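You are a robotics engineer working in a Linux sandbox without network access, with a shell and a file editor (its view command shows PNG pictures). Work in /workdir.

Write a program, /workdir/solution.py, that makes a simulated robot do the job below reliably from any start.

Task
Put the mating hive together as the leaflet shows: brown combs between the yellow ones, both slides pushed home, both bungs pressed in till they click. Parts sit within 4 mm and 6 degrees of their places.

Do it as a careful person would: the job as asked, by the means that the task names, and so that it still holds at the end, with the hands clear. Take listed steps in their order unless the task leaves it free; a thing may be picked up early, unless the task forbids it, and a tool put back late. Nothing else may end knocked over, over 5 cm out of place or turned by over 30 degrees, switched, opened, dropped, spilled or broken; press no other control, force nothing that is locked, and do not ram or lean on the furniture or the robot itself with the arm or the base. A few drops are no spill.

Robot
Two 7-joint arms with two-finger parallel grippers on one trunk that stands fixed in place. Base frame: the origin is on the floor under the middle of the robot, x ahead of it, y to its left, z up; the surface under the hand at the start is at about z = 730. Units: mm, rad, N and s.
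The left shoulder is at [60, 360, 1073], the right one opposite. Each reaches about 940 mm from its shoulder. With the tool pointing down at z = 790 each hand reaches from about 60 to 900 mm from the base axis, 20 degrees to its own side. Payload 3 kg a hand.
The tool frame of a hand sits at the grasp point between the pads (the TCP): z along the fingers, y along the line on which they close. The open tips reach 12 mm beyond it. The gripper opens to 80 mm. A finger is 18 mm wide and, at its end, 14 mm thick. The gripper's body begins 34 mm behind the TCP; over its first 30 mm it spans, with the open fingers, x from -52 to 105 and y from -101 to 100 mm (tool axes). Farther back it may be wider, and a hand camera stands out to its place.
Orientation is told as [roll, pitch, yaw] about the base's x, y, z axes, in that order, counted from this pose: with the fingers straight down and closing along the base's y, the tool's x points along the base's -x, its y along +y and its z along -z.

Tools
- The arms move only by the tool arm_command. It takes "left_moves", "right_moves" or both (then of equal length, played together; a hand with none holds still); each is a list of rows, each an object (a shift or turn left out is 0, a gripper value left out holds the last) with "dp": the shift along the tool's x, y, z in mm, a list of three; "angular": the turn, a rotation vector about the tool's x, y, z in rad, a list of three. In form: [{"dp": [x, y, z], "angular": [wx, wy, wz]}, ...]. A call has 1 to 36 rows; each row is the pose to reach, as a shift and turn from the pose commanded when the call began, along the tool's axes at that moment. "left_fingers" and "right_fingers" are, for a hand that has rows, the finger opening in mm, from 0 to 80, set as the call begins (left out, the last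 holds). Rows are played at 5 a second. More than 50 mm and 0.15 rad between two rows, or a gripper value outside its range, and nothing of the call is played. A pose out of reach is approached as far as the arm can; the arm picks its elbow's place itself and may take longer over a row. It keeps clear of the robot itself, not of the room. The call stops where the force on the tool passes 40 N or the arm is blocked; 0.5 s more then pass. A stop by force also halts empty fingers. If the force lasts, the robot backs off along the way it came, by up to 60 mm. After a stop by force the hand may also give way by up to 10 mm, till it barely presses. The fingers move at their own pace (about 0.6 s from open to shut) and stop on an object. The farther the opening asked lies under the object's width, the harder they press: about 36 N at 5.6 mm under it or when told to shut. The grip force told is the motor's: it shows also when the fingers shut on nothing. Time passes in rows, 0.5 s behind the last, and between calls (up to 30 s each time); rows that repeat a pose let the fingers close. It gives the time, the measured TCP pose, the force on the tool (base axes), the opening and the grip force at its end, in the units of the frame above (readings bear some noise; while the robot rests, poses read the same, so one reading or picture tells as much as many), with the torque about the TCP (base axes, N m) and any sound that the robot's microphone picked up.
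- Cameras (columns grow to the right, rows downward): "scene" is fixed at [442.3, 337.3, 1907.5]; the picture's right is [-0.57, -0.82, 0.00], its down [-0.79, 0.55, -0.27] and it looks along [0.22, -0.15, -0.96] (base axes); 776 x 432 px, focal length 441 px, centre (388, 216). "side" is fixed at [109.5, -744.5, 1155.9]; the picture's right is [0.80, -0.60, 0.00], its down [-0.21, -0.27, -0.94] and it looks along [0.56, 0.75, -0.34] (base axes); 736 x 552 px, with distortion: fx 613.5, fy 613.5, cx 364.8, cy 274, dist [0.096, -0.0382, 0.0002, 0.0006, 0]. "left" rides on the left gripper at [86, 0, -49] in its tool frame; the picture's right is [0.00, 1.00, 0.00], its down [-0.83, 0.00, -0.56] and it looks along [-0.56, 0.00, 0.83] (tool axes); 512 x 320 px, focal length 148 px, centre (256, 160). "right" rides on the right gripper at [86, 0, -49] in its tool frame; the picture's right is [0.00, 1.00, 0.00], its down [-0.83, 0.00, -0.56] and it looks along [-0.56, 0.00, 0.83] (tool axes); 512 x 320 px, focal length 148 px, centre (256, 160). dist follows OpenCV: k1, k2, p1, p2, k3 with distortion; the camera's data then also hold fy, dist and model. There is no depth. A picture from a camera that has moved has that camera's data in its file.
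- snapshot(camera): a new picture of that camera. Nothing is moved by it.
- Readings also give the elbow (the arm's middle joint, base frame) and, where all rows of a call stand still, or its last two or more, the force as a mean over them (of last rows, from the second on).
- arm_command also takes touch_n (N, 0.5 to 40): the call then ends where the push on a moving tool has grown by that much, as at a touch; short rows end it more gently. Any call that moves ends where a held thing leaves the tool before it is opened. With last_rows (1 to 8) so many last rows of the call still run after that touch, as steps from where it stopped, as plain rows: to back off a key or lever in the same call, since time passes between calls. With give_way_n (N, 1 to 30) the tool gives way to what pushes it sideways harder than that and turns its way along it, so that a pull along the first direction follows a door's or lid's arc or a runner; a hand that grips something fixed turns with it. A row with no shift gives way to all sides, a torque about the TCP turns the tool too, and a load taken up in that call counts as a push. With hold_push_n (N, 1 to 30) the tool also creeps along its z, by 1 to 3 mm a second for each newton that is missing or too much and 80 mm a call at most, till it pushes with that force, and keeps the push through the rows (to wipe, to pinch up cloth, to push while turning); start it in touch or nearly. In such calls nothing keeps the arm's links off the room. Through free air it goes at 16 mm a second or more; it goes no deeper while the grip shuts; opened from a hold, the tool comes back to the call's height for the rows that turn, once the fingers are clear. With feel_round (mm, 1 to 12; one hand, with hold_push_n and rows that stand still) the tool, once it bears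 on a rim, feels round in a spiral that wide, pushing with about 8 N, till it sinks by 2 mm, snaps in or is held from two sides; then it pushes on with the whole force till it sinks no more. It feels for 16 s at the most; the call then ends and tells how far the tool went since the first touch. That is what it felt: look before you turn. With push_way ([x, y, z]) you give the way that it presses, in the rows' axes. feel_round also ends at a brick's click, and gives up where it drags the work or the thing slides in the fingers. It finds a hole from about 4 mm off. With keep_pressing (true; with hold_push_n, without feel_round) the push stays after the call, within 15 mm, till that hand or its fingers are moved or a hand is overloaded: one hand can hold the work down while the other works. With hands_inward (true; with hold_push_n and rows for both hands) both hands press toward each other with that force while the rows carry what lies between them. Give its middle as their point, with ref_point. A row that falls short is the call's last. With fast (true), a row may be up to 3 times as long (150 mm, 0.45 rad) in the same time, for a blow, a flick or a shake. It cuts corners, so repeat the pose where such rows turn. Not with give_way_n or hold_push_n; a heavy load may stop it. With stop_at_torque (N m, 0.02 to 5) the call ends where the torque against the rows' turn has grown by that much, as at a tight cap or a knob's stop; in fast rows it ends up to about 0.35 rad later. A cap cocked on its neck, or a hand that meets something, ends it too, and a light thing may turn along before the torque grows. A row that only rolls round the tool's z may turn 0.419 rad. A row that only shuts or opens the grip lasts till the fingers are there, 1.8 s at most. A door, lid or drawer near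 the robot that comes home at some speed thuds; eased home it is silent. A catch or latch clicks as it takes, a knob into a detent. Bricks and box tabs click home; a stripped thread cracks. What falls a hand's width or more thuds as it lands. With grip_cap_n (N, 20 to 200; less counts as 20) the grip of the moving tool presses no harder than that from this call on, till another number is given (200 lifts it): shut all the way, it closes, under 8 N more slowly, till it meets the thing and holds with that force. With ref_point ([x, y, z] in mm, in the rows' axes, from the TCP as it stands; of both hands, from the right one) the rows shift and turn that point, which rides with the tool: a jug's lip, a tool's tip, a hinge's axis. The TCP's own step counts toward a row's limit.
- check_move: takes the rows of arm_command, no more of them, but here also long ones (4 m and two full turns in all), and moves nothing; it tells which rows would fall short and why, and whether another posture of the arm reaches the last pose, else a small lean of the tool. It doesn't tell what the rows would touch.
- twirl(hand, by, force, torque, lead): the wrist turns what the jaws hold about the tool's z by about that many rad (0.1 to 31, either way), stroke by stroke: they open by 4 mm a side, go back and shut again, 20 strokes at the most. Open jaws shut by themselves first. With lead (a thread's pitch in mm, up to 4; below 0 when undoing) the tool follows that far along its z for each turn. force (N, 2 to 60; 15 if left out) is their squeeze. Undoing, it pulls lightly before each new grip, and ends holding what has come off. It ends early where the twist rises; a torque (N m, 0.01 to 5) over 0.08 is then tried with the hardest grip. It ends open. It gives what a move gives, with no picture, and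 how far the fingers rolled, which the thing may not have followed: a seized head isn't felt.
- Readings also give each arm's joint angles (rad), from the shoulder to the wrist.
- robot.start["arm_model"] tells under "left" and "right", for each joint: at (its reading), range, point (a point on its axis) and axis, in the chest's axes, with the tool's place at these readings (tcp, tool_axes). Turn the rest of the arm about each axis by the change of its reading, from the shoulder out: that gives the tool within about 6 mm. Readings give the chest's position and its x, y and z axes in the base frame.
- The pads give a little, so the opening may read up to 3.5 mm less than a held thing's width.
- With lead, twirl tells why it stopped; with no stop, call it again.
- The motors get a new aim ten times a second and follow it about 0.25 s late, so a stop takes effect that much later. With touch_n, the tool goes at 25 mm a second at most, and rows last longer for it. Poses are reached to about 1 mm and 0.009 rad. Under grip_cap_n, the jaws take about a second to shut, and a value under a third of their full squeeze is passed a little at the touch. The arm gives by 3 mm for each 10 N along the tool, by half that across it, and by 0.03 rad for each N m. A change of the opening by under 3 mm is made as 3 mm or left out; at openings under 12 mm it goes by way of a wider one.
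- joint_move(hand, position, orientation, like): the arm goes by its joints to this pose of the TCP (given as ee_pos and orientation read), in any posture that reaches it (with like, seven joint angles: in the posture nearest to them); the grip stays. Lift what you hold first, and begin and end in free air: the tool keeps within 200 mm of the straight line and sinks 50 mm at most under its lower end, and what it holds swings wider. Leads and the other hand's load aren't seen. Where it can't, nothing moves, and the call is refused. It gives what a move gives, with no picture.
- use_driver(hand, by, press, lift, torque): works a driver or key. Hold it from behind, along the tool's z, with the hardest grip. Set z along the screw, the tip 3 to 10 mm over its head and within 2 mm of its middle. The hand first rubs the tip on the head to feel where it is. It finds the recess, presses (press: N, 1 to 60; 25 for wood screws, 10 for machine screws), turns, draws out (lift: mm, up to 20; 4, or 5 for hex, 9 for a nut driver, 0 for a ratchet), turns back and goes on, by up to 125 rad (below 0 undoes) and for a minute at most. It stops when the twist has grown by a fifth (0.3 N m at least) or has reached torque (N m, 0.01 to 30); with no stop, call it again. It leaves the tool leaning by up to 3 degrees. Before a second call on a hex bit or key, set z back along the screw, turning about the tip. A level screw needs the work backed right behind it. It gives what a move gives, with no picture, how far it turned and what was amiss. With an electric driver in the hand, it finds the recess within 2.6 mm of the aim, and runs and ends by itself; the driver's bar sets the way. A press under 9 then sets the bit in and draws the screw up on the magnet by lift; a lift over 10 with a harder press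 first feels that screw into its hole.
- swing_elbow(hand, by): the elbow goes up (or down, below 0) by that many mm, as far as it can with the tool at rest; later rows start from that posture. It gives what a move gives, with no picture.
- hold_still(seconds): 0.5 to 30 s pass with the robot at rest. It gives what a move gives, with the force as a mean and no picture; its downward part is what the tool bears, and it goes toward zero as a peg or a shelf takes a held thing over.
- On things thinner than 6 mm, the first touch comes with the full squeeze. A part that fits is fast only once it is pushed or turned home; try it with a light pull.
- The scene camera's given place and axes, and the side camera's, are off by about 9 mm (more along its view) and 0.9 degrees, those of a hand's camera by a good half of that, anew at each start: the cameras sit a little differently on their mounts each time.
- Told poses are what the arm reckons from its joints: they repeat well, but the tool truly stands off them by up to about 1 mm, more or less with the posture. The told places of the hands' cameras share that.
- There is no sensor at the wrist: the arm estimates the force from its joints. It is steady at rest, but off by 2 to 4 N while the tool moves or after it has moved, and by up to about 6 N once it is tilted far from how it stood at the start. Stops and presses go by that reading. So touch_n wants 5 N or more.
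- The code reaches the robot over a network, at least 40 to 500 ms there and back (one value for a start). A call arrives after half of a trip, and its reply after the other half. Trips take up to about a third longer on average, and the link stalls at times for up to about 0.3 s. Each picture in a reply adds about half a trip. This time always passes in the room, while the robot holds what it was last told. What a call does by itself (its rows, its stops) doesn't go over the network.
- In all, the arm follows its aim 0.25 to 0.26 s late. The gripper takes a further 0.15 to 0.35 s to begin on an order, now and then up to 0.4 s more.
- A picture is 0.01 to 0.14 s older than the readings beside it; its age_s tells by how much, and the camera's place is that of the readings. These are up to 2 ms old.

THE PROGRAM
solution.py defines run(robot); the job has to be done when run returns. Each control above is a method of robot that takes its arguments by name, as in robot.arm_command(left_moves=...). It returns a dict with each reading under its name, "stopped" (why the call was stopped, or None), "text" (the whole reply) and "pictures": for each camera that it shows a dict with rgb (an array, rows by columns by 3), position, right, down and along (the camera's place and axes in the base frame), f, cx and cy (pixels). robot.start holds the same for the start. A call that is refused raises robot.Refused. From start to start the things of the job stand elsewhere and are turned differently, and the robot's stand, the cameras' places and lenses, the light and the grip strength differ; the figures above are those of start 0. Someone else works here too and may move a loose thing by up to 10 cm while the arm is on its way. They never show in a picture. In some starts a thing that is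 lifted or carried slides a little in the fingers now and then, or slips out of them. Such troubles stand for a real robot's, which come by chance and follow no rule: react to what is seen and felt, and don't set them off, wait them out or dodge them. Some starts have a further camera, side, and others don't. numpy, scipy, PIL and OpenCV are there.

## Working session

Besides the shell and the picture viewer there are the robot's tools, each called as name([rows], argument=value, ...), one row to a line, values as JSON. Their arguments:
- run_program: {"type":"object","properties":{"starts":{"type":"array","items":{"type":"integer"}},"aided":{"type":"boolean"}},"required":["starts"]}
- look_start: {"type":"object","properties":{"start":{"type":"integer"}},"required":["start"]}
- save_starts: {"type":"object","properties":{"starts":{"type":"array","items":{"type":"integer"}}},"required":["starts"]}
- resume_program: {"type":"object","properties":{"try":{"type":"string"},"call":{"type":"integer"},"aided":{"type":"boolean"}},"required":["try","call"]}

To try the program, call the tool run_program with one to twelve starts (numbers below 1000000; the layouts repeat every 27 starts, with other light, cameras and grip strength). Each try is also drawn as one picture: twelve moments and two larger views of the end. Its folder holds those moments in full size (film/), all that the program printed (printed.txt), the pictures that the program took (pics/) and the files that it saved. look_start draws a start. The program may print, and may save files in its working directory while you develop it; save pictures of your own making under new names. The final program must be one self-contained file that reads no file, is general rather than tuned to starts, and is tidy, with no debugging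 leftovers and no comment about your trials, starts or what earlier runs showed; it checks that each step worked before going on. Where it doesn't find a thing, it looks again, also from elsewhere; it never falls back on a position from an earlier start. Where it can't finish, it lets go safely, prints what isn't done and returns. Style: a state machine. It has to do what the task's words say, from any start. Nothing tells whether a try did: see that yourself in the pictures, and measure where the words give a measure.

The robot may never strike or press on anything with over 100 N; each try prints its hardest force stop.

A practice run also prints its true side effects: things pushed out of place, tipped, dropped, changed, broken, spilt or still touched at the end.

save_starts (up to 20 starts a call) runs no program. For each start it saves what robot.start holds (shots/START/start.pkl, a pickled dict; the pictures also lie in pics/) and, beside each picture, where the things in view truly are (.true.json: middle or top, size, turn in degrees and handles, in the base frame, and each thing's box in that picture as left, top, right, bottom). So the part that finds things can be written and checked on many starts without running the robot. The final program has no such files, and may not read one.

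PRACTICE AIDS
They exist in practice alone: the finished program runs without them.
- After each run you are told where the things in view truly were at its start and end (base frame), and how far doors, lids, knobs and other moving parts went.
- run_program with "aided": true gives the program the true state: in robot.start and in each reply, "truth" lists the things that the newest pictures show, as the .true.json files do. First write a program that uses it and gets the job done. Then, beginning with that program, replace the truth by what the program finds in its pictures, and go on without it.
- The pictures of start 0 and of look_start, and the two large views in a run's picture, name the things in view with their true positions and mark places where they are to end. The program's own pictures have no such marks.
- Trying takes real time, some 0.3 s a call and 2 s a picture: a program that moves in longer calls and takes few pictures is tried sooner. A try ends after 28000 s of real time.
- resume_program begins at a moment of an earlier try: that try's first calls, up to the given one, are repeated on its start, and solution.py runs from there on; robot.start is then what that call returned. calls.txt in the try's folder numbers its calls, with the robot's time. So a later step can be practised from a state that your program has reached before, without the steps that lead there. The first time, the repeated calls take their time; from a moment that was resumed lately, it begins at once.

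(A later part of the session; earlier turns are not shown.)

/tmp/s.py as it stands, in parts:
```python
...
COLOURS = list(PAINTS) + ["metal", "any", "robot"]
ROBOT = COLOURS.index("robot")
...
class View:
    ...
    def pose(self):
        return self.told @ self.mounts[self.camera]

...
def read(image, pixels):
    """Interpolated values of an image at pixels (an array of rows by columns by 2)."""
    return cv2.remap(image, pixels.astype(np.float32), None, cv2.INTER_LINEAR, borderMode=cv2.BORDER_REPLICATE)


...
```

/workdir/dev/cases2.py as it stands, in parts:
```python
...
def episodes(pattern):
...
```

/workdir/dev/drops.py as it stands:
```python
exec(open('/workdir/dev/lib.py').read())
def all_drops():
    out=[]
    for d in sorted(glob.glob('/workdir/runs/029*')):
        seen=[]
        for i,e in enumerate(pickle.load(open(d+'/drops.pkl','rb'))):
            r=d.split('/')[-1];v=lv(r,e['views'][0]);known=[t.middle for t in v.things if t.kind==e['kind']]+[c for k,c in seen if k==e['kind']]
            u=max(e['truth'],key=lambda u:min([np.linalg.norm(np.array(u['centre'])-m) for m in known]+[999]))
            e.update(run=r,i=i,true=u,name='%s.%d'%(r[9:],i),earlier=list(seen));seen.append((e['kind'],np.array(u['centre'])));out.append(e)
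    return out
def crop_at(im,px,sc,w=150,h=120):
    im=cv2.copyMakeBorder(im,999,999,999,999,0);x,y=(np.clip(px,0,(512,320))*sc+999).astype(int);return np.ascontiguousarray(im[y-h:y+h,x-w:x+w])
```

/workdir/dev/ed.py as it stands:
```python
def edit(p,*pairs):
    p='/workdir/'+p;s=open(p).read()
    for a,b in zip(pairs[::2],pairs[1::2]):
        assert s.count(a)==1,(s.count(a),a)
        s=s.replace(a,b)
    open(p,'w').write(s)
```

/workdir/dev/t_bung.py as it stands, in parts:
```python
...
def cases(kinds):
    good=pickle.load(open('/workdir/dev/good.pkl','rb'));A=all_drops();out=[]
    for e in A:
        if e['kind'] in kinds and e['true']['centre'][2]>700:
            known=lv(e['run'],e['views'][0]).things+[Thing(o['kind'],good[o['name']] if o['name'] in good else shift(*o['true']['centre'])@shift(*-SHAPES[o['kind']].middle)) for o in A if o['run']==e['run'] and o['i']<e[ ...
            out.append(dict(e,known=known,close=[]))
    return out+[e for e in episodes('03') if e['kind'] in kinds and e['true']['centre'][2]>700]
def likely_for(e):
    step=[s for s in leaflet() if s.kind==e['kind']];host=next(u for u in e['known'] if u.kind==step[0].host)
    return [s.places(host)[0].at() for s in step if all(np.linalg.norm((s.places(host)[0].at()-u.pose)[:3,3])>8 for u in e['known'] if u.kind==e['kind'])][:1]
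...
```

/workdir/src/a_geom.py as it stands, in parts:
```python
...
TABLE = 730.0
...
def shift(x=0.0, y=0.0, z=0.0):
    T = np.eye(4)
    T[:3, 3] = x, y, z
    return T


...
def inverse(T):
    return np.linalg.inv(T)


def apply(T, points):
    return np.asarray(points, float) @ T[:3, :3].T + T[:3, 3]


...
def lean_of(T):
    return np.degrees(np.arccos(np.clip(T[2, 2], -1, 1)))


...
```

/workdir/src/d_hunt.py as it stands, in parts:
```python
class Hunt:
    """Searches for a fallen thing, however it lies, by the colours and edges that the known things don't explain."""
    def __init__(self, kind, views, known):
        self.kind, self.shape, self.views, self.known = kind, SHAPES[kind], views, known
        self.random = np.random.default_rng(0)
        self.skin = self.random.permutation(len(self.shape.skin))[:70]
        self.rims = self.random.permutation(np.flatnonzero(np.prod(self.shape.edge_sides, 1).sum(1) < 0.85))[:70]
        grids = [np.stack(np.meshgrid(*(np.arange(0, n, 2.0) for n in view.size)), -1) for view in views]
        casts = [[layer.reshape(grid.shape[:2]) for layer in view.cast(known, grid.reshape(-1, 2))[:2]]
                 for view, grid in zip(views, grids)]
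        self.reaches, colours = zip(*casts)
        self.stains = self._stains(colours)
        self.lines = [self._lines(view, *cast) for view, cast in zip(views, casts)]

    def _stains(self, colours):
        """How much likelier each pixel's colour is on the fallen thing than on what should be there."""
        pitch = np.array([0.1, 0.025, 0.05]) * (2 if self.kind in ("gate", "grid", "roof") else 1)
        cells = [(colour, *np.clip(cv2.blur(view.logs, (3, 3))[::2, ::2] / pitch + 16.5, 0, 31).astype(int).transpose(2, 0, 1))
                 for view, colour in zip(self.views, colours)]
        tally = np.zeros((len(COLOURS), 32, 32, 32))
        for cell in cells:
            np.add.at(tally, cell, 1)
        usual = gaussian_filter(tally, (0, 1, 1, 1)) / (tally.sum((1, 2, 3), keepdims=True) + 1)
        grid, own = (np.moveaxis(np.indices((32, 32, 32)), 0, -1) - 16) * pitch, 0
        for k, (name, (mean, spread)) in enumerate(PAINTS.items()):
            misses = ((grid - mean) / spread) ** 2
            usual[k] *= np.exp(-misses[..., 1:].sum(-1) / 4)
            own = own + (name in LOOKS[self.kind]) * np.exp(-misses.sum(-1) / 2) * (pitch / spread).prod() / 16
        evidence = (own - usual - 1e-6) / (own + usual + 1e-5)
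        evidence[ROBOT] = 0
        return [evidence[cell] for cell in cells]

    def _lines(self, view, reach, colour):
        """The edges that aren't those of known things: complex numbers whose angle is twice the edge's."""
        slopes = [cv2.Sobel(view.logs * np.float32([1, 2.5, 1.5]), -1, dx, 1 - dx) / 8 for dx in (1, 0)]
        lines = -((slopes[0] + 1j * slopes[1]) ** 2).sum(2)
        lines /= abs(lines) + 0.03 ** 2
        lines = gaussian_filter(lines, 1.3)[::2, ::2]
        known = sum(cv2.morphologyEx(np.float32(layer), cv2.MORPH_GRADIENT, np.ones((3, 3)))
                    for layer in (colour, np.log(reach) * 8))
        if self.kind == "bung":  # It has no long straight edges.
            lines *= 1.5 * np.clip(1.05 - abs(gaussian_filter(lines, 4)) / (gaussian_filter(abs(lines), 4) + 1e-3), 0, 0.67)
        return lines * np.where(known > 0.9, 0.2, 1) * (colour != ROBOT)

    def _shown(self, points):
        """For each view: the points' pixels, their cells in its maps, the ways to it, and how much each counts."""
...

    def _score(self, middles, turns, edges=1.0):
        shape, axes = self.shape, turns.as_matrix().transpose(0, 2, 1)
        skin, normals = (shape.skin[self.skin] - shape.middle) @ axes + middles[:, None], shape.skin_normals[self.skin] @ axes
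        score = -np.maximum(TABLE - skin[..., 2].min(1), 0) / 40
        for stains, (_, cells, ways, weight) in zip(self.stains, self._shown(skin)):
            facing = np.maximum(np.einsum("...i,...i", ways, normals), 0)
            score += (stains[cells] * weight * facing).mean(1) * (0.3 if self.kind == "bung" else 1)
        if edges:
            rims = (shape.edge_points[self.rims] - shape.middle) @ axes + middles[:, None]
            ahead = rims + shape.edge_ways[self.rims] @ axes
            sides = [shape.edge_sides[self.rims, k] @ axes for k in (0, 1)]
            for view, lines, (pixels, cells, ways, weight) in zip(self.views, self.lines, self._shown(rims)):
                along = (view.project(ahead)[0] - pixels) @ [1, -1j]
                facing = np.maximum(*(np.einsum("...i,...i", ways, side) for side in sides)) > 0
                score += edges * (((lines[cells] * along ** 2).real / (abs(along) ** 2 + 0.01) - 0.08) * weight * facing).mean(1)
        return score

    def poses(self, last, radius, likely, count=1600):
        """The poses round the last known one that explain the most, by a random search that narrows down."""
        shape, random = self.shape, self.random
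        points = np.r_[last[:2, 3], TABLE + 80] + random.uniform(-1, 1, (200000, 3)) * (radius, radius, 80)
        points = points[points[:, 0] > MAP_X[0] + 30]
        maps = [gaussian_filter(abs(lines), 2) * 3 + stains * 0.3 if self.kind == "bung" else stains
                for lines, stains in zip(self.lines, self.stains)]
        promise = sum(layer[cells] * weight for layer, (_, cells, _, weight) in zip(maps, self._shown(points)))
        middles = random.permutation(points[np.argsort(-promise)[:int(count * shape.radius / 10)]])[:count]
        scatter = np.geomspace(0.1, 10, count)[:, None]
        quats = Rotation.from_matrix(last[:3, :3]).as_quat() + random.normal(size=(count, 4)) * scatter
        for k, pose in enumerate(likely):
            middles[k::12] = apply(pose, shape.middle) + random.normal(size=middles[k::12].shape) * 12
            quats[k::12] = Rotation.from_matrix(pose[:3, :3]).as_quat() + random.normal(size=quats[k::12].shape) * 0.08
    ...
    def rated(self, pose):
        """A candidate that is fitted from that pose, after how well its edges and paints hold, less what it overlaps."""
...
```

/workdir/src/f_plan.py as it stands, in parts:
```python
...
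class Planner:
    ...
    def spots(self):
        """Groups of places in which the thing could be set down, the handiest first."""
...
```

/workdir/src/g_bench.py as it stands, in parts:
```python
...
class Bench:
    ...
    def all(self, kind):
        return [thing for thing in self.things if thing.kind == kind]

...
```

```bash
cd /workdir && sed -n 95,212p src/a_geom.py; cat src/b_model.py; grep -n "^def gap" -A22 src/*.py; cat dev/t_bung.py dev/t_hunt.py | head -80
```

```text
def apart(A, B):
    """Distance and angle between two poses."""
    cosine = (np.trace(A[:3, :3].T @ B[:3, :3]) - 1) / 2
    return np.linalg.norm(A[:3, 3] - B[:3, 3]), np.degrees(np.arccos(np.clip(cosine, -1, 1)))


def between(A, B, share):
    """The pose that share of the way from A to B."""
    turned = A @ twist(np.r_[0, 0, 0, untwist(inverse(A) @ B)[3:] * share])
    return frame(A[:3, 3] + (B[:3, 3] - A[:3, 3]) * share, turned[:3, :3])


def box(colour, x, y, z):
    return colour, np.array(list(itertools.product(x, y, z)), float)


def prism(colour, axis, span, outline):
    """A convex outline drawn out along one axis."""
    return colour, np.array([np.insert(np.array(p, float), axis, s) for s in span for p in outline])


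def disc(colour, x, y, radius, z, sides=20):
    a = np.arange(sides) * 2 * np.pi / sides
    return prism(colour, 2, z, np.c_[x + radius * np.cos(a), y + radius * np.sin(a)])


def mirrored(axis, *solids):
    flip = np.where(np.arange(3) == axis, -1, 1)
    return list(solids) + [(colour, corners * flip) for colour, corners in solids]


class Shape:
    """A union of convex solids, each of one colour, with points along its edges and on its faces."""

    def __init__(self, solids, spacing=3.0):
        self.solids = [corners for _, corners in solids]
        self.corners = np.vstack(self.solids)
        self.low, self.high = self.corners.min(0), self.corners.max(0)
        self.middle, self.radius = (self.low + self.high) / 2, np.linalg.norm(self.high - self.low) / 2
        self.colours = np.array([COLOURS.index(colour) for colour, _ in solids])
        faces, edges, skin, first = [], [], [], 0
        for _, corners in solids:
            planes = []
            for plane in ConvexHull(corners).equations:
                if all(plane[:3] @ known[:3] < 0.99999 for known in planes):
                    planes.append(plane)
            planes = np.array(planes)
            touch = abs(corners @ planes[:, :3].T + planes[:, 3]) < 0.02
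            for i, j in itertools.combinations(range(len(corners)), 2):
                shared = np.flatnonzero(touch[i] & touch[j])
                if len(shared) >= 2:
                    count = max(1, int(np.linalg.norm(corners[i] - corners[j]) / spacing))
                    edges += [(first + i, first + j, (k + 0.5) / count, *planes[shared[:2], :3].ravel())
                              for k in range(count)]
            skin += [self._face_points(corners[touch[:, k]], planes, k, len(faces)) for k in range(len(planes))]
            faces.append(planes)
            first += len(corners)
        self.planes = np.vstack(faces)
        self.starts = np.cumsum([0] + [len(planes) for planes in faces[:-1]])
        self.owner = np.repeat(np.arange(len(faces)), [len(planes) for planes in faces])
        edges = np.array(edges)
        a, b = self.corners[edges[:, 0].astype(int)], self.corners[edges[:, 1].astype(int)]
        points = a + (b - a) * edges[:, 2:3]
        sides = edges[:, 3:].reshape(-1, 2, 3)
        bare = (self.distance(points + 0.3 * unit(sides.sum(1))) > 0.02)
        self.edge_points, self.edge_ways, self.edge_sides = points[bare], unit(b - a)[bare], sides[bare]
        self.edge_lots = (np.arange(bare.sum()) * 0.618034) % 1
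        self.spacing = spacing
        skin = np.vstack(skin)
        skin = skin[self.distance(skin[:, :3] + 0.5 * skin[:, 3:6]) > 0.1]
        self.skin, self.skin_normals = skin[:, :3], skin[:, 3:6]
        self.skin_colours = self.colours[skin[:, 6].astype(int)]
        self.shell = np.vstack([self.corners, self.edge_points[self.edge_lots < 0.4], self.skin[::3]])

    @staticmethod
    def _face_points(corners, planes, k, solid, pitch=7.0):
        normal, middle = planes[k, :3], corners.mean(0)
        u = unit(np.cross(normal, np.eye(3)[np.argmin(abs(normal))]))
        v = np.cross(normal, u)
        grid = []
        for way in (u, v):
            reach = (corners - middle) @ way
            count = max(1, round(np.ptp(reach) / pitch))
            grid.append(reach.min() + (np.arange(count) + 0.5) / count * np.ptp(reach))
        points = np.array([middle + a * u + b * v for a in grid[0] for b in grid[1]])
        points = points[(points @ planes[:, :3].T + planes[:, 3]).max(1) < 0.05]
        return np.c_[points, np.tile(np.r_[normal, solid], (len(points), 1))]

    def distance(self, points):
        """Signed distance of points from the shape; never more than the true one."""
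        heights = points @ self.planes[:, :3].T + self.planes[:, 3]
        return np.maximum.reduceat(heights, self.starts, axis=1).min(1)

    def is_clear_of(self, centres, radii):
        """Whether none of these balls touches the shape."""
        near = self.distance(centres) < radii
        return (np.linalg.norm(centres[near, None] - self.shell, axis=2) > radii[near, None] + 2).all()

    def cast(self, origin, ways):
        """For rays from one origin: the range to the first hit (inf for none) and the face hit."""
        ways = np.where(abs(ways) < 1e-9, 1e-9, ways)
        near, far = (self.low - origin) / ways, (self.high - origin) / ways
        leave = np.maximum(near, far).min(1)
        rays = np.flatnonzero((np.minimum(near, far).max(1) <= leave) & (leave > 0))
        reach, face = np.full(len(ways), np.inf), np.zeros(len(ways), int)
        if len(rays):
            slope = (ways[rays] @ self.planes[:, :3].T).astype(np.float32)
            slope[slope == 0] = 1e-9
            t = -(self.planes[:, :3] @ origin + self.planes[:, 3]).astype(np.float32) / slope
            entries = np.where(slope < 0, t, -np.inf)
            enter = np.maximum.reduceat(entries, self.starts, axis=1)
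            leave = np.minimum.reduceat(np.where(slope > 0, t, np.inf), self.starts, axis=1)
            enter[(enter > leave) | (enter <= 0)] = np.inf
            solid = enter.argmin(1)
            reach[rays] = enter[np.arange(len(rays)), solid]
            face[rays] = np.where(self.owner == solid[:, None], entries, -np.inf).argmax(1)
        return reach, face


# -------------------------------------------------------------------- models

# Each paint against the bench, in logarithms: brightness, red less green, blue less green; then their spreads.
PAINTS = {"table": ((-0.03, -0.02, -0.03), (0.32, 0.07, 0.10)), "blue": ((0.30, -0.59, 0.50), (0.50, 0.10, 0.10)),
          "red": ((-0.05, 0.42, 0.14), (0.40, 0.16, 0.12)), "green": ((-0.15, -0.62, 0.00), (0.40, 0.20, 0.13)),
          "white": ((0.70, -0.34, 0.31), (0.35, 0.07, 0.08)), "wood": ((0.60, -0.16, -0.02), (0.22, 0.07, 0.09)),
          "brown": ((-0.20, 0.02, 0.03), (0.50, 0.08, 0.14)), "cork": ((0.15, -0.04, -0.03), (0.20, 0.06, 0.08)),
          "pine": ((0.40, -0.07, 0.00), (0.25, 0.04, 0.07)), "dark": ((-1.00, 0.00, -0.15), (0.50, 0.20, 0.25)),
          "wax": ((-0.45, 0.11, -0.08), (0.45, 0.055, 0.22)), "yellow": ((0.00, -0.14, -0.62), (0.60, 0.08, 0.25))}
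COLOURS = list(PAINTS) + ["metal", "any", "robot"]
ROBOT = COLOURS.index("robot")
TO_PAINT = np.array([[1 / 3, 1, 0], [1 / 3, -1, -1], [1 / 3, 0, 1]])
TINTS = np.array([mean for mean, _ in PAINTS.values()] + [[np.nan] * 3] * 3) @ np.linalg.inv(TO_PAINT)
TINTS[[COLOURS.index("brown"), COLOURS.index("cork")]] = np.nan  # Brighter or darker than what is round them, by the light.

# The body's x runs from the entrance to the feeder; the floor slide goes in from its -y side.
NOTCHES = [-103.5 + 35 * k for k in range(5)]
FRAMES = ("comb", "foundation")
PARTS = ("floor", "gate", "grid", "feeder", *FRAMES, "crown", "bung", "roof")
GROOVE = 61.5
HOLES = (-80.0, 80.0)
RACK_SLOTS = [shift(x, 0, 18) for x in (-80, -40, 0, 40, 80)]
BLOCK_SLOTS = [shift(x, 0, 6) for x in (-25, 25)]


def make_shapes():
    teeth = [(-122, NOTCHES[0] - 9.2)] + [(x + 9.2, x + 25.8) for x in NOTCHES[:-1]] + [(NOTCHES[-1] + 9.2, 54)]
    pegs = [(-97.5, -89.3), (89.3, 97.5)] + [(x + 9.3, x + 30.7) for x in (-80, -40, 0, 40)]
    solids = {
        "body": [box("wood", (-136, 136), (-69, 69), (0, 8)), box("wood", (-171.5, -136), (-49.7, 49.7), (0, 16.5)),
                 box("any", (-122, 122), (-55, 55), (13, 17)), box("dark", (-100, 100), (-69.03, -68), (8, 12.8)),
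                 box("dark", (-136.03, -135), (-23, 23), (16.5, 30))]
        + mirrored(0, box("blue", (122, 136), (-69, 69), (8, 125)))
        + mirrored(1, box("blue", (-122, 122), (55, 69), (8, 111)), box("blue", (-122, 122), (62, 69), (111, 125)),
                   box("metal", (-145, -142), (25, 36), (16.5, 69.5)), box("metal", (-142, -136), (31, 36), (16.5, 69.5)),
                   box("wood", (GROOVE - 6, GROOVE - 3), (49, 55), (17, 110)),
                   box("wood", (GROOVE + 3, GROOVE + 6), (49, 55), (17, 110)),
                   *[box("metal", x, (55.6, 62), (111, 117)) for x in teeth]),
        "floor": [prism("white", 2, (0, 3.5), [(-98.4, 0), (98.4, 0), (98.4, 121.5), (92, 127.5), (-92, 127.5), (-98.4, 121.5)]),
                  box("wood", (-105.5, 105.5), (-7.3, 0), (0.6, 15)), box("wood", (-11.3, 11.3), (-30.7, -7.3), (0.6, 19.3))],
        "gate": [box("red", (-2, 2), (-29.8, 29.8), (0, 74)), box("red", (-23.6, -2), (-7.6, 7.6), (57, 74))],
        "grid": [box("green", (-1.9, 1.9), (-54, 54), (0, 104))],
        "feeder": [box("white", (-21.1, 21.1), (-4, 4), (80, 98.4)), box("any", (-20, 20), (-48, 48), (0, 3))]
        + mirrored(0, box("white", (21.1, 23.1), (-49.1, 49.1), (1.5, 98.4)))
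        + mirrored(1, prism("white", 2, (1.5, 98.4), [(-23.1, 49.1), (23.1, 49.1), (21.1, 51.1), (-21.1, 51.1)])),
        "comb": [box("brown", (-8, 8), (-61, 61), (82, 92)), box("brown", (-7.4, 7.4), (-50, 50), (0, 82))],
        "foundation": [box("wood", (-8, 8), (-61, 61), (82, 92)), box("wood", (-7.4, 7.4), (-50, 50), (0, 82))],
        "crown": [box("wood", (-136.3, 136.3), (-69, 69), (1, 7)), box("wood", (-27, 27), (-7.3, 7.3), (7, 26)),
                  box("any", (-110, 110), (-45, 45), (0, 1))] + [disc("dark", x, 0, 13, (2, 7.03)) for x in HOLES],
        "bung": [disc("cork", 0, 0, 16.8, (7.7, 22.4)), disc("cork", 0, 0, 11.5, (0, 7.7))],
        "roof": [box("wood", (-152, 152), (-8.8, 8.8), (66, 89.3)),
                 prism("blue", 0, (-146, 146), [(-78, 0), (78, 0), (78, 34), (0, 66.5), (-78, 34)])]
        + mirrored(1, prism("red", 0, (-153, 153), [(0, 72), (88.7, 34), (88.7, 30.4), (0, 68.4)])),
        "block": [box("pine", (-44.8, 44.8), (-64.4, 64.4), (1.2, 6)), box("pine", (-22.2, 22.2), (-64.4, 64.4), (6, 25.7)),
                  box("any", (-35, 35), (-55, 55), (0, 1.2))] + mirrored(0, box("pine", (27.8, 44.8), (-64.4, 64.4), (6, 25.7))),
        "rack": [box("pine", (-99.6, 99.6), (-69, 69), (1.8, 6)), box("any", (-90, 90), (-60, 60), (0, 1.8))]
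        + mirrored(1, box("pine", (-99.6, 99.6), (55.3, 69), (6, 100)), box("pine", (-99.6, 99.6), (63, 69), (100, 106.5)),
                   *[box("pine", x, (55.6, 62), (100, 106)) for x in pegs]),
        "leaflet": [prism("white", 0, (-210, 210), [(0, 2), (125.5, 271), (128, 270), (2.5, 1)])],
    }
    return {kind: Shape(parts) for kind, parts in solids.items()}


SHAPES = make_shapes()
FINGER = Shape([prism("robot", 0, (-9.5, 9.5), [(0, 12), (13, 12), (0, -9), (15, -9)]),
                prism("robot", 0, (-11, 11), [(3, -9), (15, -9), (12, -34), (28, -34)])], 4)
PALM = Shape([prism("robot", 1, (-102, 102), [(-20, -34), (20, -34), (31, -75), (-31, -75), (31, -100), (-31, -100)])], 6)
WRIST = Shape([disc("robot", 0, 0, 50, (-290, -95), 10), box("robot", (-52, -20), (-20, 20), (-95, -45)),
               prism("robot", 1, (-16, 16), [(97, -41), (75, -55), (108, -63), (90, -79)]),
               prism("robot", 1, (-7, 7), [(78, -60), (88, -77), (25, -92), (25, -106)]),
               box("robot", (-25, 25), (-90, 90), (-148, -104))], 8)
PAD_OUTLINE = np.array([(8.75, 0, 10.3), (8.75, 9.3, 10.3), (8.75, 9.7, -5.1), (-8.75, 9.7, -5.1), (-8.75, 0, -5.1)])
TOOL_DOWN = turn("y", 180)
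CAMERA = frame([86, 0, -49], np.array([[0, 1, 0], [-0.828, 0, -0.561], [-0.561, 0, 0.828]]).T)


def hand_bodies(tool, opening, whole=True):
    """The shapes of a hand with their poses; its own camera has no view of the wrist."""
    fingers = [(FINGER, tool @ turn("z", side) @ shift(0, opening / 2, 0)) for side in (0, 180)]
    return fingers + [(PALM, tool)] + [(WRIST, tool)] * whole


class Thing:
    """A part or a fixture.  Its pose is in the base frame, or in the tool frame of the hand that holds it."""

    def __init__(self, kind, pose, rests=False, host=None):
        self.kind, self.shape, self.pose = kind, SHAPES[kind], pose
        self.rests, self.host, self.hand = rests, host, None
        self.match = self.weakest = self.seen = self.grain = self.paint = 0.0
        self.false_alarms, self.failed_grips = 0, []

    @property
    def middle(self):
        return apply(self.pose, self.shape.middle)

    @property
    def is_sure(self):
        """Whether its last fit leaves no doubt."""
        return self.match + self.weakest > 1.04
src/f_plan.py:165:def gap(one, pose, other, other_pose, limit):
src/f_plan.py-166-    """The distance between two shapes, or the limit if they are farther apart."""
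src/f_plan.py-167-    if math.dist(apply(pose, one.middle), apply(other_pose, other.middle)) > one.radius + other.radius + limit:
src/f_plan.py-168-        return limit
src/f_plan.py-169-    least, relative = limit, inverse(other_pose) @ pose
src/f_plan.py-170-    for source, target, T in ((one, other, relative), (other, one, inverse(relative))):
src/f_plan.py-171-        points = apply(T, source.shell)
src/f_plan.py-172-        points = points[((points > target.low - limit - 4) & (points < target.high + limit + 4)).all(1)]
src/f_plan.py-173-        if not len(points):
src/f_plan.py-174-            break
src/f_plan.py-175-        least = min(least, target.distance(points).min())
src/f_plan.py-176-    return least
src/f_plan.py-177-
src/f_plan.py-178-
src/f_plan.py-179-def shape_clear(shape, pose, things, margin):
src/f_plan.py-180-    return all(gap(shape, pose, thing.shape, thing.pose, margin) >= margin for thing in things)
src/f_plan.py-181-
src/f_plan.py-182-
src/f_plan.py-183-def bench_clear(shape, pose, margin):
src/f_plan.py-184-    if apply(pose, shape.corners)[:, 2].min() > TABLE + margin:
src/f_plan.py-185-        return True
src/f_plan.py-186-    x, _, z = apply(pose, np.vstack([shape.corners, shape.shell])).T
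src/f_plan.py-187-    return not ((z < TABLE + margin) & (x > Planner.edge - margin - 4)).any()
__name__='x'
exec(open('/workdir/dev/cases2.py').read())
np.set_printoptions(precision=0,suppress=True,linewidth=200)
def cases(kinds):
    good=pickle.load(open('/workdir/dev/good.pkl','rb'));A=all_drops();out=[]
    for e in A:
        if e['kind'] in kinds and e['true']['centre'][2]>700:
            known=lv(e['run'],e['views'][0]).things+[Thing(o['kind'],good[o['name']] if o['name'] in good else shift(*o['true']['centre'])@shift(*-SHAPES[o['kind']].middle)) for o in A if o['run']==e['run'] and o['i']<e['i']]
            out.append(dict(e,known=known,close=[]))
    return out+[e for e in episodes('03') if e['kind'] in kinds and e['true']['centre'][2]>700]
def likely_for(e):
    step=[s for s in leaflet() if s.kind==e['kind']];host=next(u for u in e['known'] if u.kind==step[0].host)
    return [s.places(host)[0].at() for s in step if all(np.linalg.norm((s.places(host)[0].at()-u.pose)[:3,3])>8 for u in e['known'] if u.kind==e['kind'])][:1]
if sys.argv[0].endswith('t_bung.py'):
  for n,e in enumerate(cases(['bung'])):
    if n%2!=int(sys.argv[1]):continue
    V=[lv(e['run'],k) for k in e['views']][-4:];H=Hunt('bung',V,e['known']);c=np.array(e['true']['centre'])
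    pool=[H.rated(p) for p in H.poses(e['was'],200,likely_for(e))[:40]];pool.sort(key=lambda x:-x[1].paint);spots=[]
    for r,t in pool:
        if all(np.linalg.norm(t.middle-u.middle)>20 for _,u in spots):spots.append((r,t))
    print(e['name'],e['true']['tilt'],' | '.join('%s r%.2f m%.2f w%.2f p%.2f l%d'%('TRUE' if np.linalg.norm(t.middle-c)<12 else t.middle,r,t.match,t.weakest,t.paint,lean_of(t.pose)) for r,t in spots[:3]),flush=True)
exec(open('/workdir/dev/drops.py').read())
np.set_printoptions(precision=0,suppress=True,linewidth=200)
part=int(sys.argv[1]);only=sys.argv[2].split(',') if len(sys.argv)>2 else None
good=pickle.load(open('/workdir/dev/good.pkl','rb')) if os.path.exists('/workdir/dev/good.pkl') else {}
E=[e for e in all_drops() if e['true']['centre'][2]>700 and e['true']['centre'][0]>500]
for n,e in enumerate([e for e in E if not only or e['kind'] in only or e['name'] in only]):
    if n%2!=part: continue
    V=[lv(e['run'],k) for k in e['views']]
    known=V[0].things+[Thing(o['kind'],good[o['name']]) for o in E if o['run']==e['run'] and o['i']<e['i'] and o['name'] in good]
    likely=[]
    if e['kind'] in FRAMES:
        rack=next(t for t in known if t.kind=='rack');free=[rack.pose@s for s in RACK_SLOTS if all(np.linalg.norm((rack.pose@s-t.pose)[:3,3])>10 for t in known if t.kind in FRAMES)];likely=free
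    t0=time.time();H=Hunt(e['kind'],V,known);t=H.find(e['was'],200,likely);c=np.array(e['true']['centre'])
    if not t: print(e['name'].ljust(5),e['kind'][:5].ljust(5),'NONE');continue
    ok=np.linalg.norm(t.middle-c)<6 and abs(lean_of(t.pose)-e['true']['tilt'])<8
    print(e['name'].ljust(5),e['kind'][:5].ljust(5),'OK ' if ok else 'BAD','%.0fs m%.2f w%.2f p%.2f n%d'%(time.time()-t0,t.match,t.weakest,t.paint,t.seen),t.middle-c,'%d/%d'%(lean_of(t.pose),e['true']['tilt']),['%.2f'%H._busyness(t.pose@about(t.shape.middle,turn('x',a))) for a in(0,90,180,270)] if t.kind=='grid' else '',flush=True)
```

```bash
cd /workdir && cat > /tmp/e1.py <<'E'
exec(open('dev/ed.py').read())
edit('src/d_hunt.py',
'''        self.random = np.random.default_rng(0)
''','''        self.random = np.random.default_rng(0)
        self.mute = [ROBOT] + [COLOURS.index("white")] * (kind == "bung")  # The leaflet's print could pass for a bung.
''',
'''        evidence[ROBOT] = 0
''','''        evidence[self.mute] = 0
''',
'''0.2, 1) * (colour != ROBOT)
''','''0.2, 1) * ~np.isin(colour, self.mute)
''',
'''    def _score(self, middles, turns, edges=1.0):
''','''    def _misfit(self, middles):
        """How far a bung with its middle at each of these points would be sunk into something, or float."""
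        room = middles[:, 2] - TABLE
        for thing in self.known:
            near = np.linalg.norm(middles - thing.middle, axis=1) < thing.shape.radius + 20
            distance = thing.shape.distance(apply(inverse(thing.pose), middles[near])) + 6 * (thing.kind == "crown")
            room[near] = np.minimum(room[near], distance)
        return np.maximum(abs(room - 16) - 6, 0)

    def _score(self, middles, turns, edges=1.0):
''',
'''        for stains, (_, cells, ways, weight) in zip(self.stains, self._shown(skin)):
''','''        if self.kind == "bung":
            score -= self._misfit(middles) / 40
        for stains, (_, cells, ways, weight) in zip(self.stains, self._shown(skin)):
''',
'''        maps = [gaussian''','''        if self.kind == "bung":
            points = points[self._misfit(points) < 1]
        maps = [gaussian''')
E
python /tmp/e1.py; cat > dev/t_b2.py <<'E'
exec(open('/workdir/dev/t_bung.py').read().split("if sys.argv[0]")[0])
C=[]
for e in cases(['bung']):
    V=[lv(e['run'],k) for k in e['views']][-4:]
    C.append((e['name'],V,e['known'],e['was'],200,likely_for(e),np.array(e['true']['centre'])))
r='063_start341'
for ns,rad in (((396,398,400,402),200),((449,451,453,455),200),((405,407,409,411),50),((414, 416, 418, 420, 422, 425, 427, 429, 431, 433),450),((468, 470, 472, 474, 476, 479, 481, 483, 485, 487),450)):
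    V=[lv(r,n) for n in ns];th=lv(r,396).things
    lost=max([t for t in th if t.kind=='bung'],key=lambda t:t.pose[2,3])
    C.append(('341_%d'%ns[0],V,[t for t in th if t is not lost],lost.pose if rad>50 else shift(681,-224,764),rad,[],np.array([765,-192,747.])))
for n,(name,V,known,was,rad,likely,c) in enumerate(C):
    if n%2!=int(sys.argv[1]):continue
    t0=time.time();H=Hunt('bung',V,known)
    pool=[H.rated(p) for p in H.poses(was,rad,likely)[:40]];pool.sort(key=lambda x:-x[0]);spots=[]
    for r,t in pool:
        if all(np.linalg.norm(t.middle-u.middle)>20 for _,u in spots):spots.append((r,t))
    print(name,'%.0fs'%(time.time()-t0),' | '.join('%s r%.2f m%.2f w%.2f p%.2f l%d'%('TRUE' if np.linalg.norm(t.middle-c)<12 else t.middle,r,t.match,t.weakest,t.paint,lean_of(t.pose)) for r,t in spots[:3]),flush=True)
E
export OMP_NUM_THREADS=1; (timeout 400 python dev/t_b2.py 0 >/tmp/h0 2>&1 & timeout 400 python dev/t_b2.py 1 >/tmp/h1 2>&1; wait); cat /tmp/h0 /tmp/h1
```

```text
Traceback (most recent call last):
  File "/workdir/dev/t_b2.py", line 3, in <module>
    for e in cases(['bung']):
             ~~~~~^^^^^^^^^^
  File "<string>", line 10, in cases
  File "<string>", line 7, in episodes
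FileNotFoundError: [Errno 2] No such file or directory: '/workdir/runs/038_start130/log.txt'
Traceback (most recent call last):
  File "/workdir/dev/t_b2.py", line 3, in <module>
    for e in cases(['bung']):
             ~~~~~^^^^^^^^^^
  File "<string>", line 10, in cases
  File "<string>", line 7, in episodes
FileNotFoundError: [Errno 2] No such file or directory: '/workdir/runs/038_start130/log.txt'
```

```bash
cd /workdir && cat dev/cases2.py; grep -l "fallen.* bung " runs/0[3-6]*/log.txt | tr '\n' ' '
```

```text
# search episodes of drop runs: views, truth and what was known
exec(open('/workdir/dev/drops.py').read())
import re
def episodes(pattern):
    out=[]
    for d in sorted(glob.glob('/workdir/runs/%s*'%pattern)):
        r=d.split('/')[-1];L=open(d+'/log.txt').read().splitlines();have=sorted(int(f.split('/')[-1][:-4]) for f in glob.glob(d+'/views/*.pkl'))
        for i,l in enumerate(L):
            if l.startswith('DROP') or 'held thing left' in l and not l.startswith(' '):
                m=next((re.match(r'SEARCH \[(.*)\] #(\d+)',x) for x in L[i:] if x.startswith('SEARCH')),None)
                if not m: continue
                n=int(m[2]);vs=[k for k in have if k>n][:8];v=lv(r,vs[0]);kind=next(s.kind for s in leaflet() if s.name==m[1])
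                def air(t): return -min([np.linalg.norm(t.middle-u['centre']) for u in v.e['truth'] if KIND.get(u['name'])==kind]+[999])
                C=[t for t in v.things if t.kind==kind];lost=max(C,key=lambda t:t.middle[2]*(not t.host));known=without(v.things,lost)
                T=[u for k in vs[:4] for u in lv(r,k).e['truth'] if KIND.get(u['name'])==kind]
                if not T: continue
                u=max(T[::-1],key=lambda u:min([np.linalg.norm(np.array(u['centre'])-t.middle) for t in known if t.kind==kind]+[999]))
                out.append(dict(run=r,name='%s.%s.%d'%(r[1:3],r[9:],n),kind=kind,views=vs[:4],close=vs[4:],was=lost.pose,known=known,true=u))
    return out
if __name__=='__main__':
    E=[e for e in episodes(sys.argv[1]) if e['kind']==sys.argv[2]];rows=[]
    for e in E:
        print(e['name'],e['true']['centre'],e['true']['tilt'],e['views'],e['close'])
        V=[lv(e['run'],k) for k in e['views']+e['close']];sc=3
        rows.append(np.hstack([crop_at(gam(cv2.resize(np.clip(v.rgb,0,255).astype('u1')[:,:,::-1],None,fx=sc,fy=sc,interpolation=cv2.INTER_CUBIC)),v.project(np.array(e['true']['centre'],float))[0],sc,90,80) for v in V]))
    cv2.imwrite('/workdir/v/a.png',np.vstack(rows))
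runs/031_start20/log.txt runs/031_start22/log.txt runs/032_start79/log.txt runs/032_start83/log.txt runs/033_start109/log.txt runs/037_start127/log.txt runs/043_start212/log.txt runs/044_start217/log.txt runs/048_start274/log.txt runs/048_start281/log.txt runs/051_start303/log.txt runs/056_start313/log.txt runs/058_start313/log.txt runs/063_start341/log.txt 
```

```bash
cd /workdir && cat > dev/t_b2.py <<'E'
exec(open('/workdir/dev/t_bung.py').read().split("if sys.argv[0]")[0].replace("episodes('03')","[e for p in '031_start20 031_start22 032_start79 032_start83 033_start109 037_start127 043_start212 044_start217 048_start274 048_start281 051_start303 056_start313'.split() for e in episodes(p)]"))
C=[]
for e in cases(['bung']):
    V=[lv(e['run'],k) for k in e['views']][-4:]
    C.append((e['name'],V,e['known'],e['was'],200,likely_for(e),np.array(e['true']['centre'])))
r='063_start341'
for ns,rad in (((396,398,400,402),200),((449,451,453,455),200),((405,407,409,411),50),((414, 416, 418, 420, 422, 425, 427, 429, 431, 433),450),((468, 470, 472, 474, 476, 479, 481, 483, 485, 487),450)):
    V=[lv(r,n) for n in ns];th=lv(r,396).things
    lost=max([t for t in th if t.kind=='bung'],key=lambda t:t.pose[2,3])
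    C.append(('341_%d'%ns[0],V,[t for t in th if t is not lost],lost.pose if rad>50 else shift(681,-224,764),rad,[],np.array([765,-192,747.])))
for n,(name,V,known,was,rad,likely,c) in enumerate(C):
    if n%2!=int(sys.argv[1]):continue
    t0=time.time();H=Hunt('bung',V,known)
    pool=[H.rated(p) for p in H.poses(was,rad,likely)[:40]];pool.sort(key=lambda x:-x[0]);spots=[]
    for r,t in pool:
        if all(np.linalg.norm(t.middle-u.middle)>20 for _,u in spots):spots.append((r,t))
    print(name,c,'%.0fs'%(time.time()-t0),' | '.join('%s r%.2f m%.2f w%.2f p%.2f l%d'%('TRUE' if np.linalg.norm(t.middle-c)<12 else t.middle,r,t.match,t.weakest,t.paint,lean_of(t.pose)) for r,t in spots[:3]),flush=True)
E
export OMP_NUM_THREADS=1; (timeout 300 python dev/t_b2.py 0 >/tmp/h0 2>&1 & timeout 300 python dev/t_b2.py 1 >/tmp/h1 2>&1; wait); cat /tmp/h0 /tmp/h1
```

```text
20.7 [581. -22. 751.] 9s [819. -16. 835.] r0.96 m0.60 w0.52 p0.25 l146 | [757.   7. 863.] r0.95 m0.50 w0.43 p0.34 l42 | [ 624. -135.  754.] r0.93 m0.49 w0.44 p0.32 l96
24.4 [ 535. -161.  741.] 8s TRUE r2.42 m0.61 w0.55 p0.85 l174 | [ 631. -245.  766.] r0.49 m0.48 w0.38 p0.12 l26 | [ 647. -284.  769.] r0.47 m0.44 w0.31 p0.12 l81
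4.6 [ 788. -129.  874.] 8s TRUE r2.38 m0.68 w0.55 p0.84 l0 | [ 705. -185.  769.] r1.30 m0.62 w0.48 p0.41 l99 | [ 704. -200.  751.] r1.19 m0.56 w0.46 p0.40 l92
8.6 [ 756. -409.  741.] 8s TRUE r1.83 m0.50 w0.44 p0.83 l175 | [ 768. -171.  862.] r0.59 m0.43 w0.36 p0.18 l49 | [ 797. -224.  751.] r0.31 m0.38 w0.38 p0.04 l107
31.20.147 [ 536. -240.  741.] 8s TRUE r2.18 m0.67 w0.57 p0.72 l178 | [ 498. -412.  748.] r0.47 m0.47 w0.40 p0.09 l76 | [ 674. -214.  774.] r0.47 m0.46 w0.40 p0.09 l55
31.20.274 [ 806. -248.  741.] 8s TRUE r2.71 m0.72 w0.63 p0.86 l177 | [ 761. -241.  770.] r0.63 m0.50 w0.35 p0.24 l118 | [ 769. -221.  770.] r0.61 m0.51 w0.48 p0.14 l84
31.22.158 [ 566. -367.  741.] 8s TRUE r2.13 m0.58 w0.51 p0.83 l177 | [ 486. -393.  750.] r0.45 m0.45 w0.42 p0.08 l48 | [ 519. -340.  748.] r0.39 m0.33 w0.30 p0.12 l100
31.22.278 [ 692. -252.  767.] 8s TRUE r2.34 m0.69 w0.61 p0.79 l2 | [ 673. -179.  759.] r0.51 m0.54 w0.46 p0.08 l94 | [ 507. -276.  746.] r0.47 m0.40 w0.37 p0.13 l51
32.83.442 [ 621. -485.  747.] 8s TRUE r1.45 m0.59 w0.54 p0.48 l95 | [ 604. -665.  745.] r0.46 m0.35 w0.29 p0.16 l62 | [ 686. -664.  744.] r0.44 m0.35 w0.35 p0.13 l13
43.212.366 [ 734. -264.  741.] 8s TRUE r2.73 m0.66 w0.59 p0.95 l175 | [ 751. -239.  745.] r0.70 m0.48 w0.42 p0.23 l70 | [ 784. -226.  745.] r0.50 m0.49 w0.44 p0.10 l69
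48.274.309 [ 683. -310.  747.] 8s TRUE r1.10 m0.48 w0.46 p0.42 l162 | [ 667. -206.  762.] r0.30 m0.47 w0.43 p0.02 l126 | [ 705. -181.  759.] r0.29 m0.41 w0.33 p0.01 l130
48.281.330 [ 713. -369.  741.] 8s TRUE r2.31 m0.66 w0.59 p0.78 l178 | [ 706. -166.  770.] r0.70 m0.54 w0.43 p0.18 l48 | [ 708. -229.  768.] r0.48 m0.52 w0.41 p0.08 l50
56.313.363 [ 782. -199.  741.] 8s TRUE r1.97 m0.65 w0.53 p0.69 l171 | [ 730. -233.  765.] r0.47 m0.43 w0.40 p0.10 l121 | [ 516. -302.  751.] r0.33 m0.33 w0.30 p0.08 l128
341_449 [ 765. -192.  747.] 9s [ 690. -219.  756.] r0.58 m0.40 w0.32 p0.24 l132 | TRUE r0.57 m0.55 w0.52 p0.09 l149 | [ 666. -191.  772.] r0.49 m0.44 w0.37 p0.11 l92
341_414 [ 765. -192.  747.] 17s [504.  16. 746.] r0.80 m0.52 w0.44 p0.24 l99 | [579. 154. 749.] r0.76 m0.51 w0.46 p0.21 l92 | [1177.  135.  750.] r0.76 m0.47 w0.46 p0.27 l151
20.8 [666. 138. 746.] 9s [747.  -7. 865.] r0.81 m0.62 w0.54 p0.16 l68 | [829. -10. 843.] r0.75 m0.62 w0.45 p0.23 l62 | [794. 293. 745.] r0.64 m0.53 w0.46 p0.23 l162
24.5 [613.  47. 758.] 8s TRUE r1.03 m0.58 w0.54 p0.28 l39 | [501. 111. 750.] r0.58 m0.44 w0.37 p0.20 l91 | [501.  -2. 752.] r0.45 m0.36 w0.32 p0.15 l93
4.7 [665. -73. 741.] 8s TRUE r2.98 m0.66 w0.57 p1.06 l174 | [ 716. -177.  749.] r1.13 m0.68 w0.54 p0.28 l79 | [ 779. -171.  779.] r1.03 m0.72 w0.53 p0.29 l128
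8.7 [ 590. -490.  747.] 8s TRUE r1.23 m0.59 w0.47 p0.40 l93 | [ 597. -255.  769.] r0.89 m0.53 w0.46 p0.29 l78 | [ 494. -564.  750.] r0.51 m0.39 w0.40 p0.16 l25
31.20.180 [ 562. -209.  741.] 8s TRUE r2.53 m0.68 w0.60 p0.84 l176 | [ 673. -213.  785.] r0.65 m0.47 w0.45 p0.17 l63 | [ 672. -222.  766.] r0.59 m0.49 w0.41 p0.29 l122
31.22.126 [ 566. -366.  741.] 8s TRUE r2.17 m0.59 w0.54 p0.82 l178 | [ 486. -394.  749.] r0.46 m0.46 w0.45 p0.07 l40 | [ 678. -171.  758.] r0.45 m0.49 w0.39 p0.07 l75
31.22.222 [ 682. -267.  767.] 8s TRUE r1.86 m0.66 w0.59 p0.61 l5 | [ 674. -182.  756.] r0.52 m0.55 w0.48 p0.07 l93 | [ 707. -242.  763.] r0.46 m0.45 w0.39 p0.20 l128
32.79.464 [ 612. -399.  747.] 8s TRUE r1.42 m0.62 w0.51 p0.47 l94 | [ 620. -281.  746.] r0.36 m0.38 w0.35 p0.08 l71 | [ 490. -294.  750.] r0.35 m0.40 w0.40 p0.04 l28
33.109.332 [ 704. -211.  741.] 8s TRUE r2.74 m0.65 w0.58 p0.98 l174 | [ 683. -144.  772.] r0.50 m0.47 w0.35 p0.12 l76 | [ 690. -183.  755.] r0.36 m0.37 w0.36 p0.06 l91
44.217.368 [735.  59. 874.] 9s TRUE r3.47 m0.66 w0.63 p1.17 l1 | [672. -87. 774.] r0.59 m0.54 w0.42 p0.14 l106 | [572. 240. 755.] r0.48 m0.44 w0.40 p0.11 l54
48.274.359 [569.  15. 741.] 8s TRUE r1.52 m0.60 w0.52 p0.52 l166 | [ 632. -113.  788.] r0.69 m0.53 w0.40 p0.21 l53 | [499. -47. 749.] r0.52 m0.45 w0.32 p0.16 l99
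48.281.393 [ 612. -403.  741.] 8s TRUE r2.56 m0.68 w0.59 p0.87 l175 | [ 703. -165.  769.] r0.46 m0.48 w0.41 p0.08 l49 | [ 606. -229.  770.] r0.35 m0.46 w0.37 p0.03 l124
341_396 [ 765. -192.  747.] 8s TRUE r0.60 m0.68 w0.58 p0.06 l96 | [ 690. -225.  756.] r0.57 m0.43 w0.39 p0.17 l137 | [ 665. -191.  769.] r0.51 m0.48 w0.43 p0.10 l93
341_405 [ 765. -192.  747.] 8s [ 647. -171.  812.] r0.32 m0.32 w0.27 p0.06 l34 | [ 689. -223.  757.] r0.26 m0.33 w0.29 p0.01 l131 | [ 661. -192.  766.] r0.19 m0.35 w0.33 p-0.03 l109
341_468 [ 765. -192.  747.] 17s [580. 163. 749.] r0.96 m0.54 w0.42 p0.34 l87 | [1129. -254.  781.] r0.73 m0.45 w0.40 p0.30 l150 | [1004.  199.  743.] r0.64 m0.60 w0.49 p0.18 l40
```

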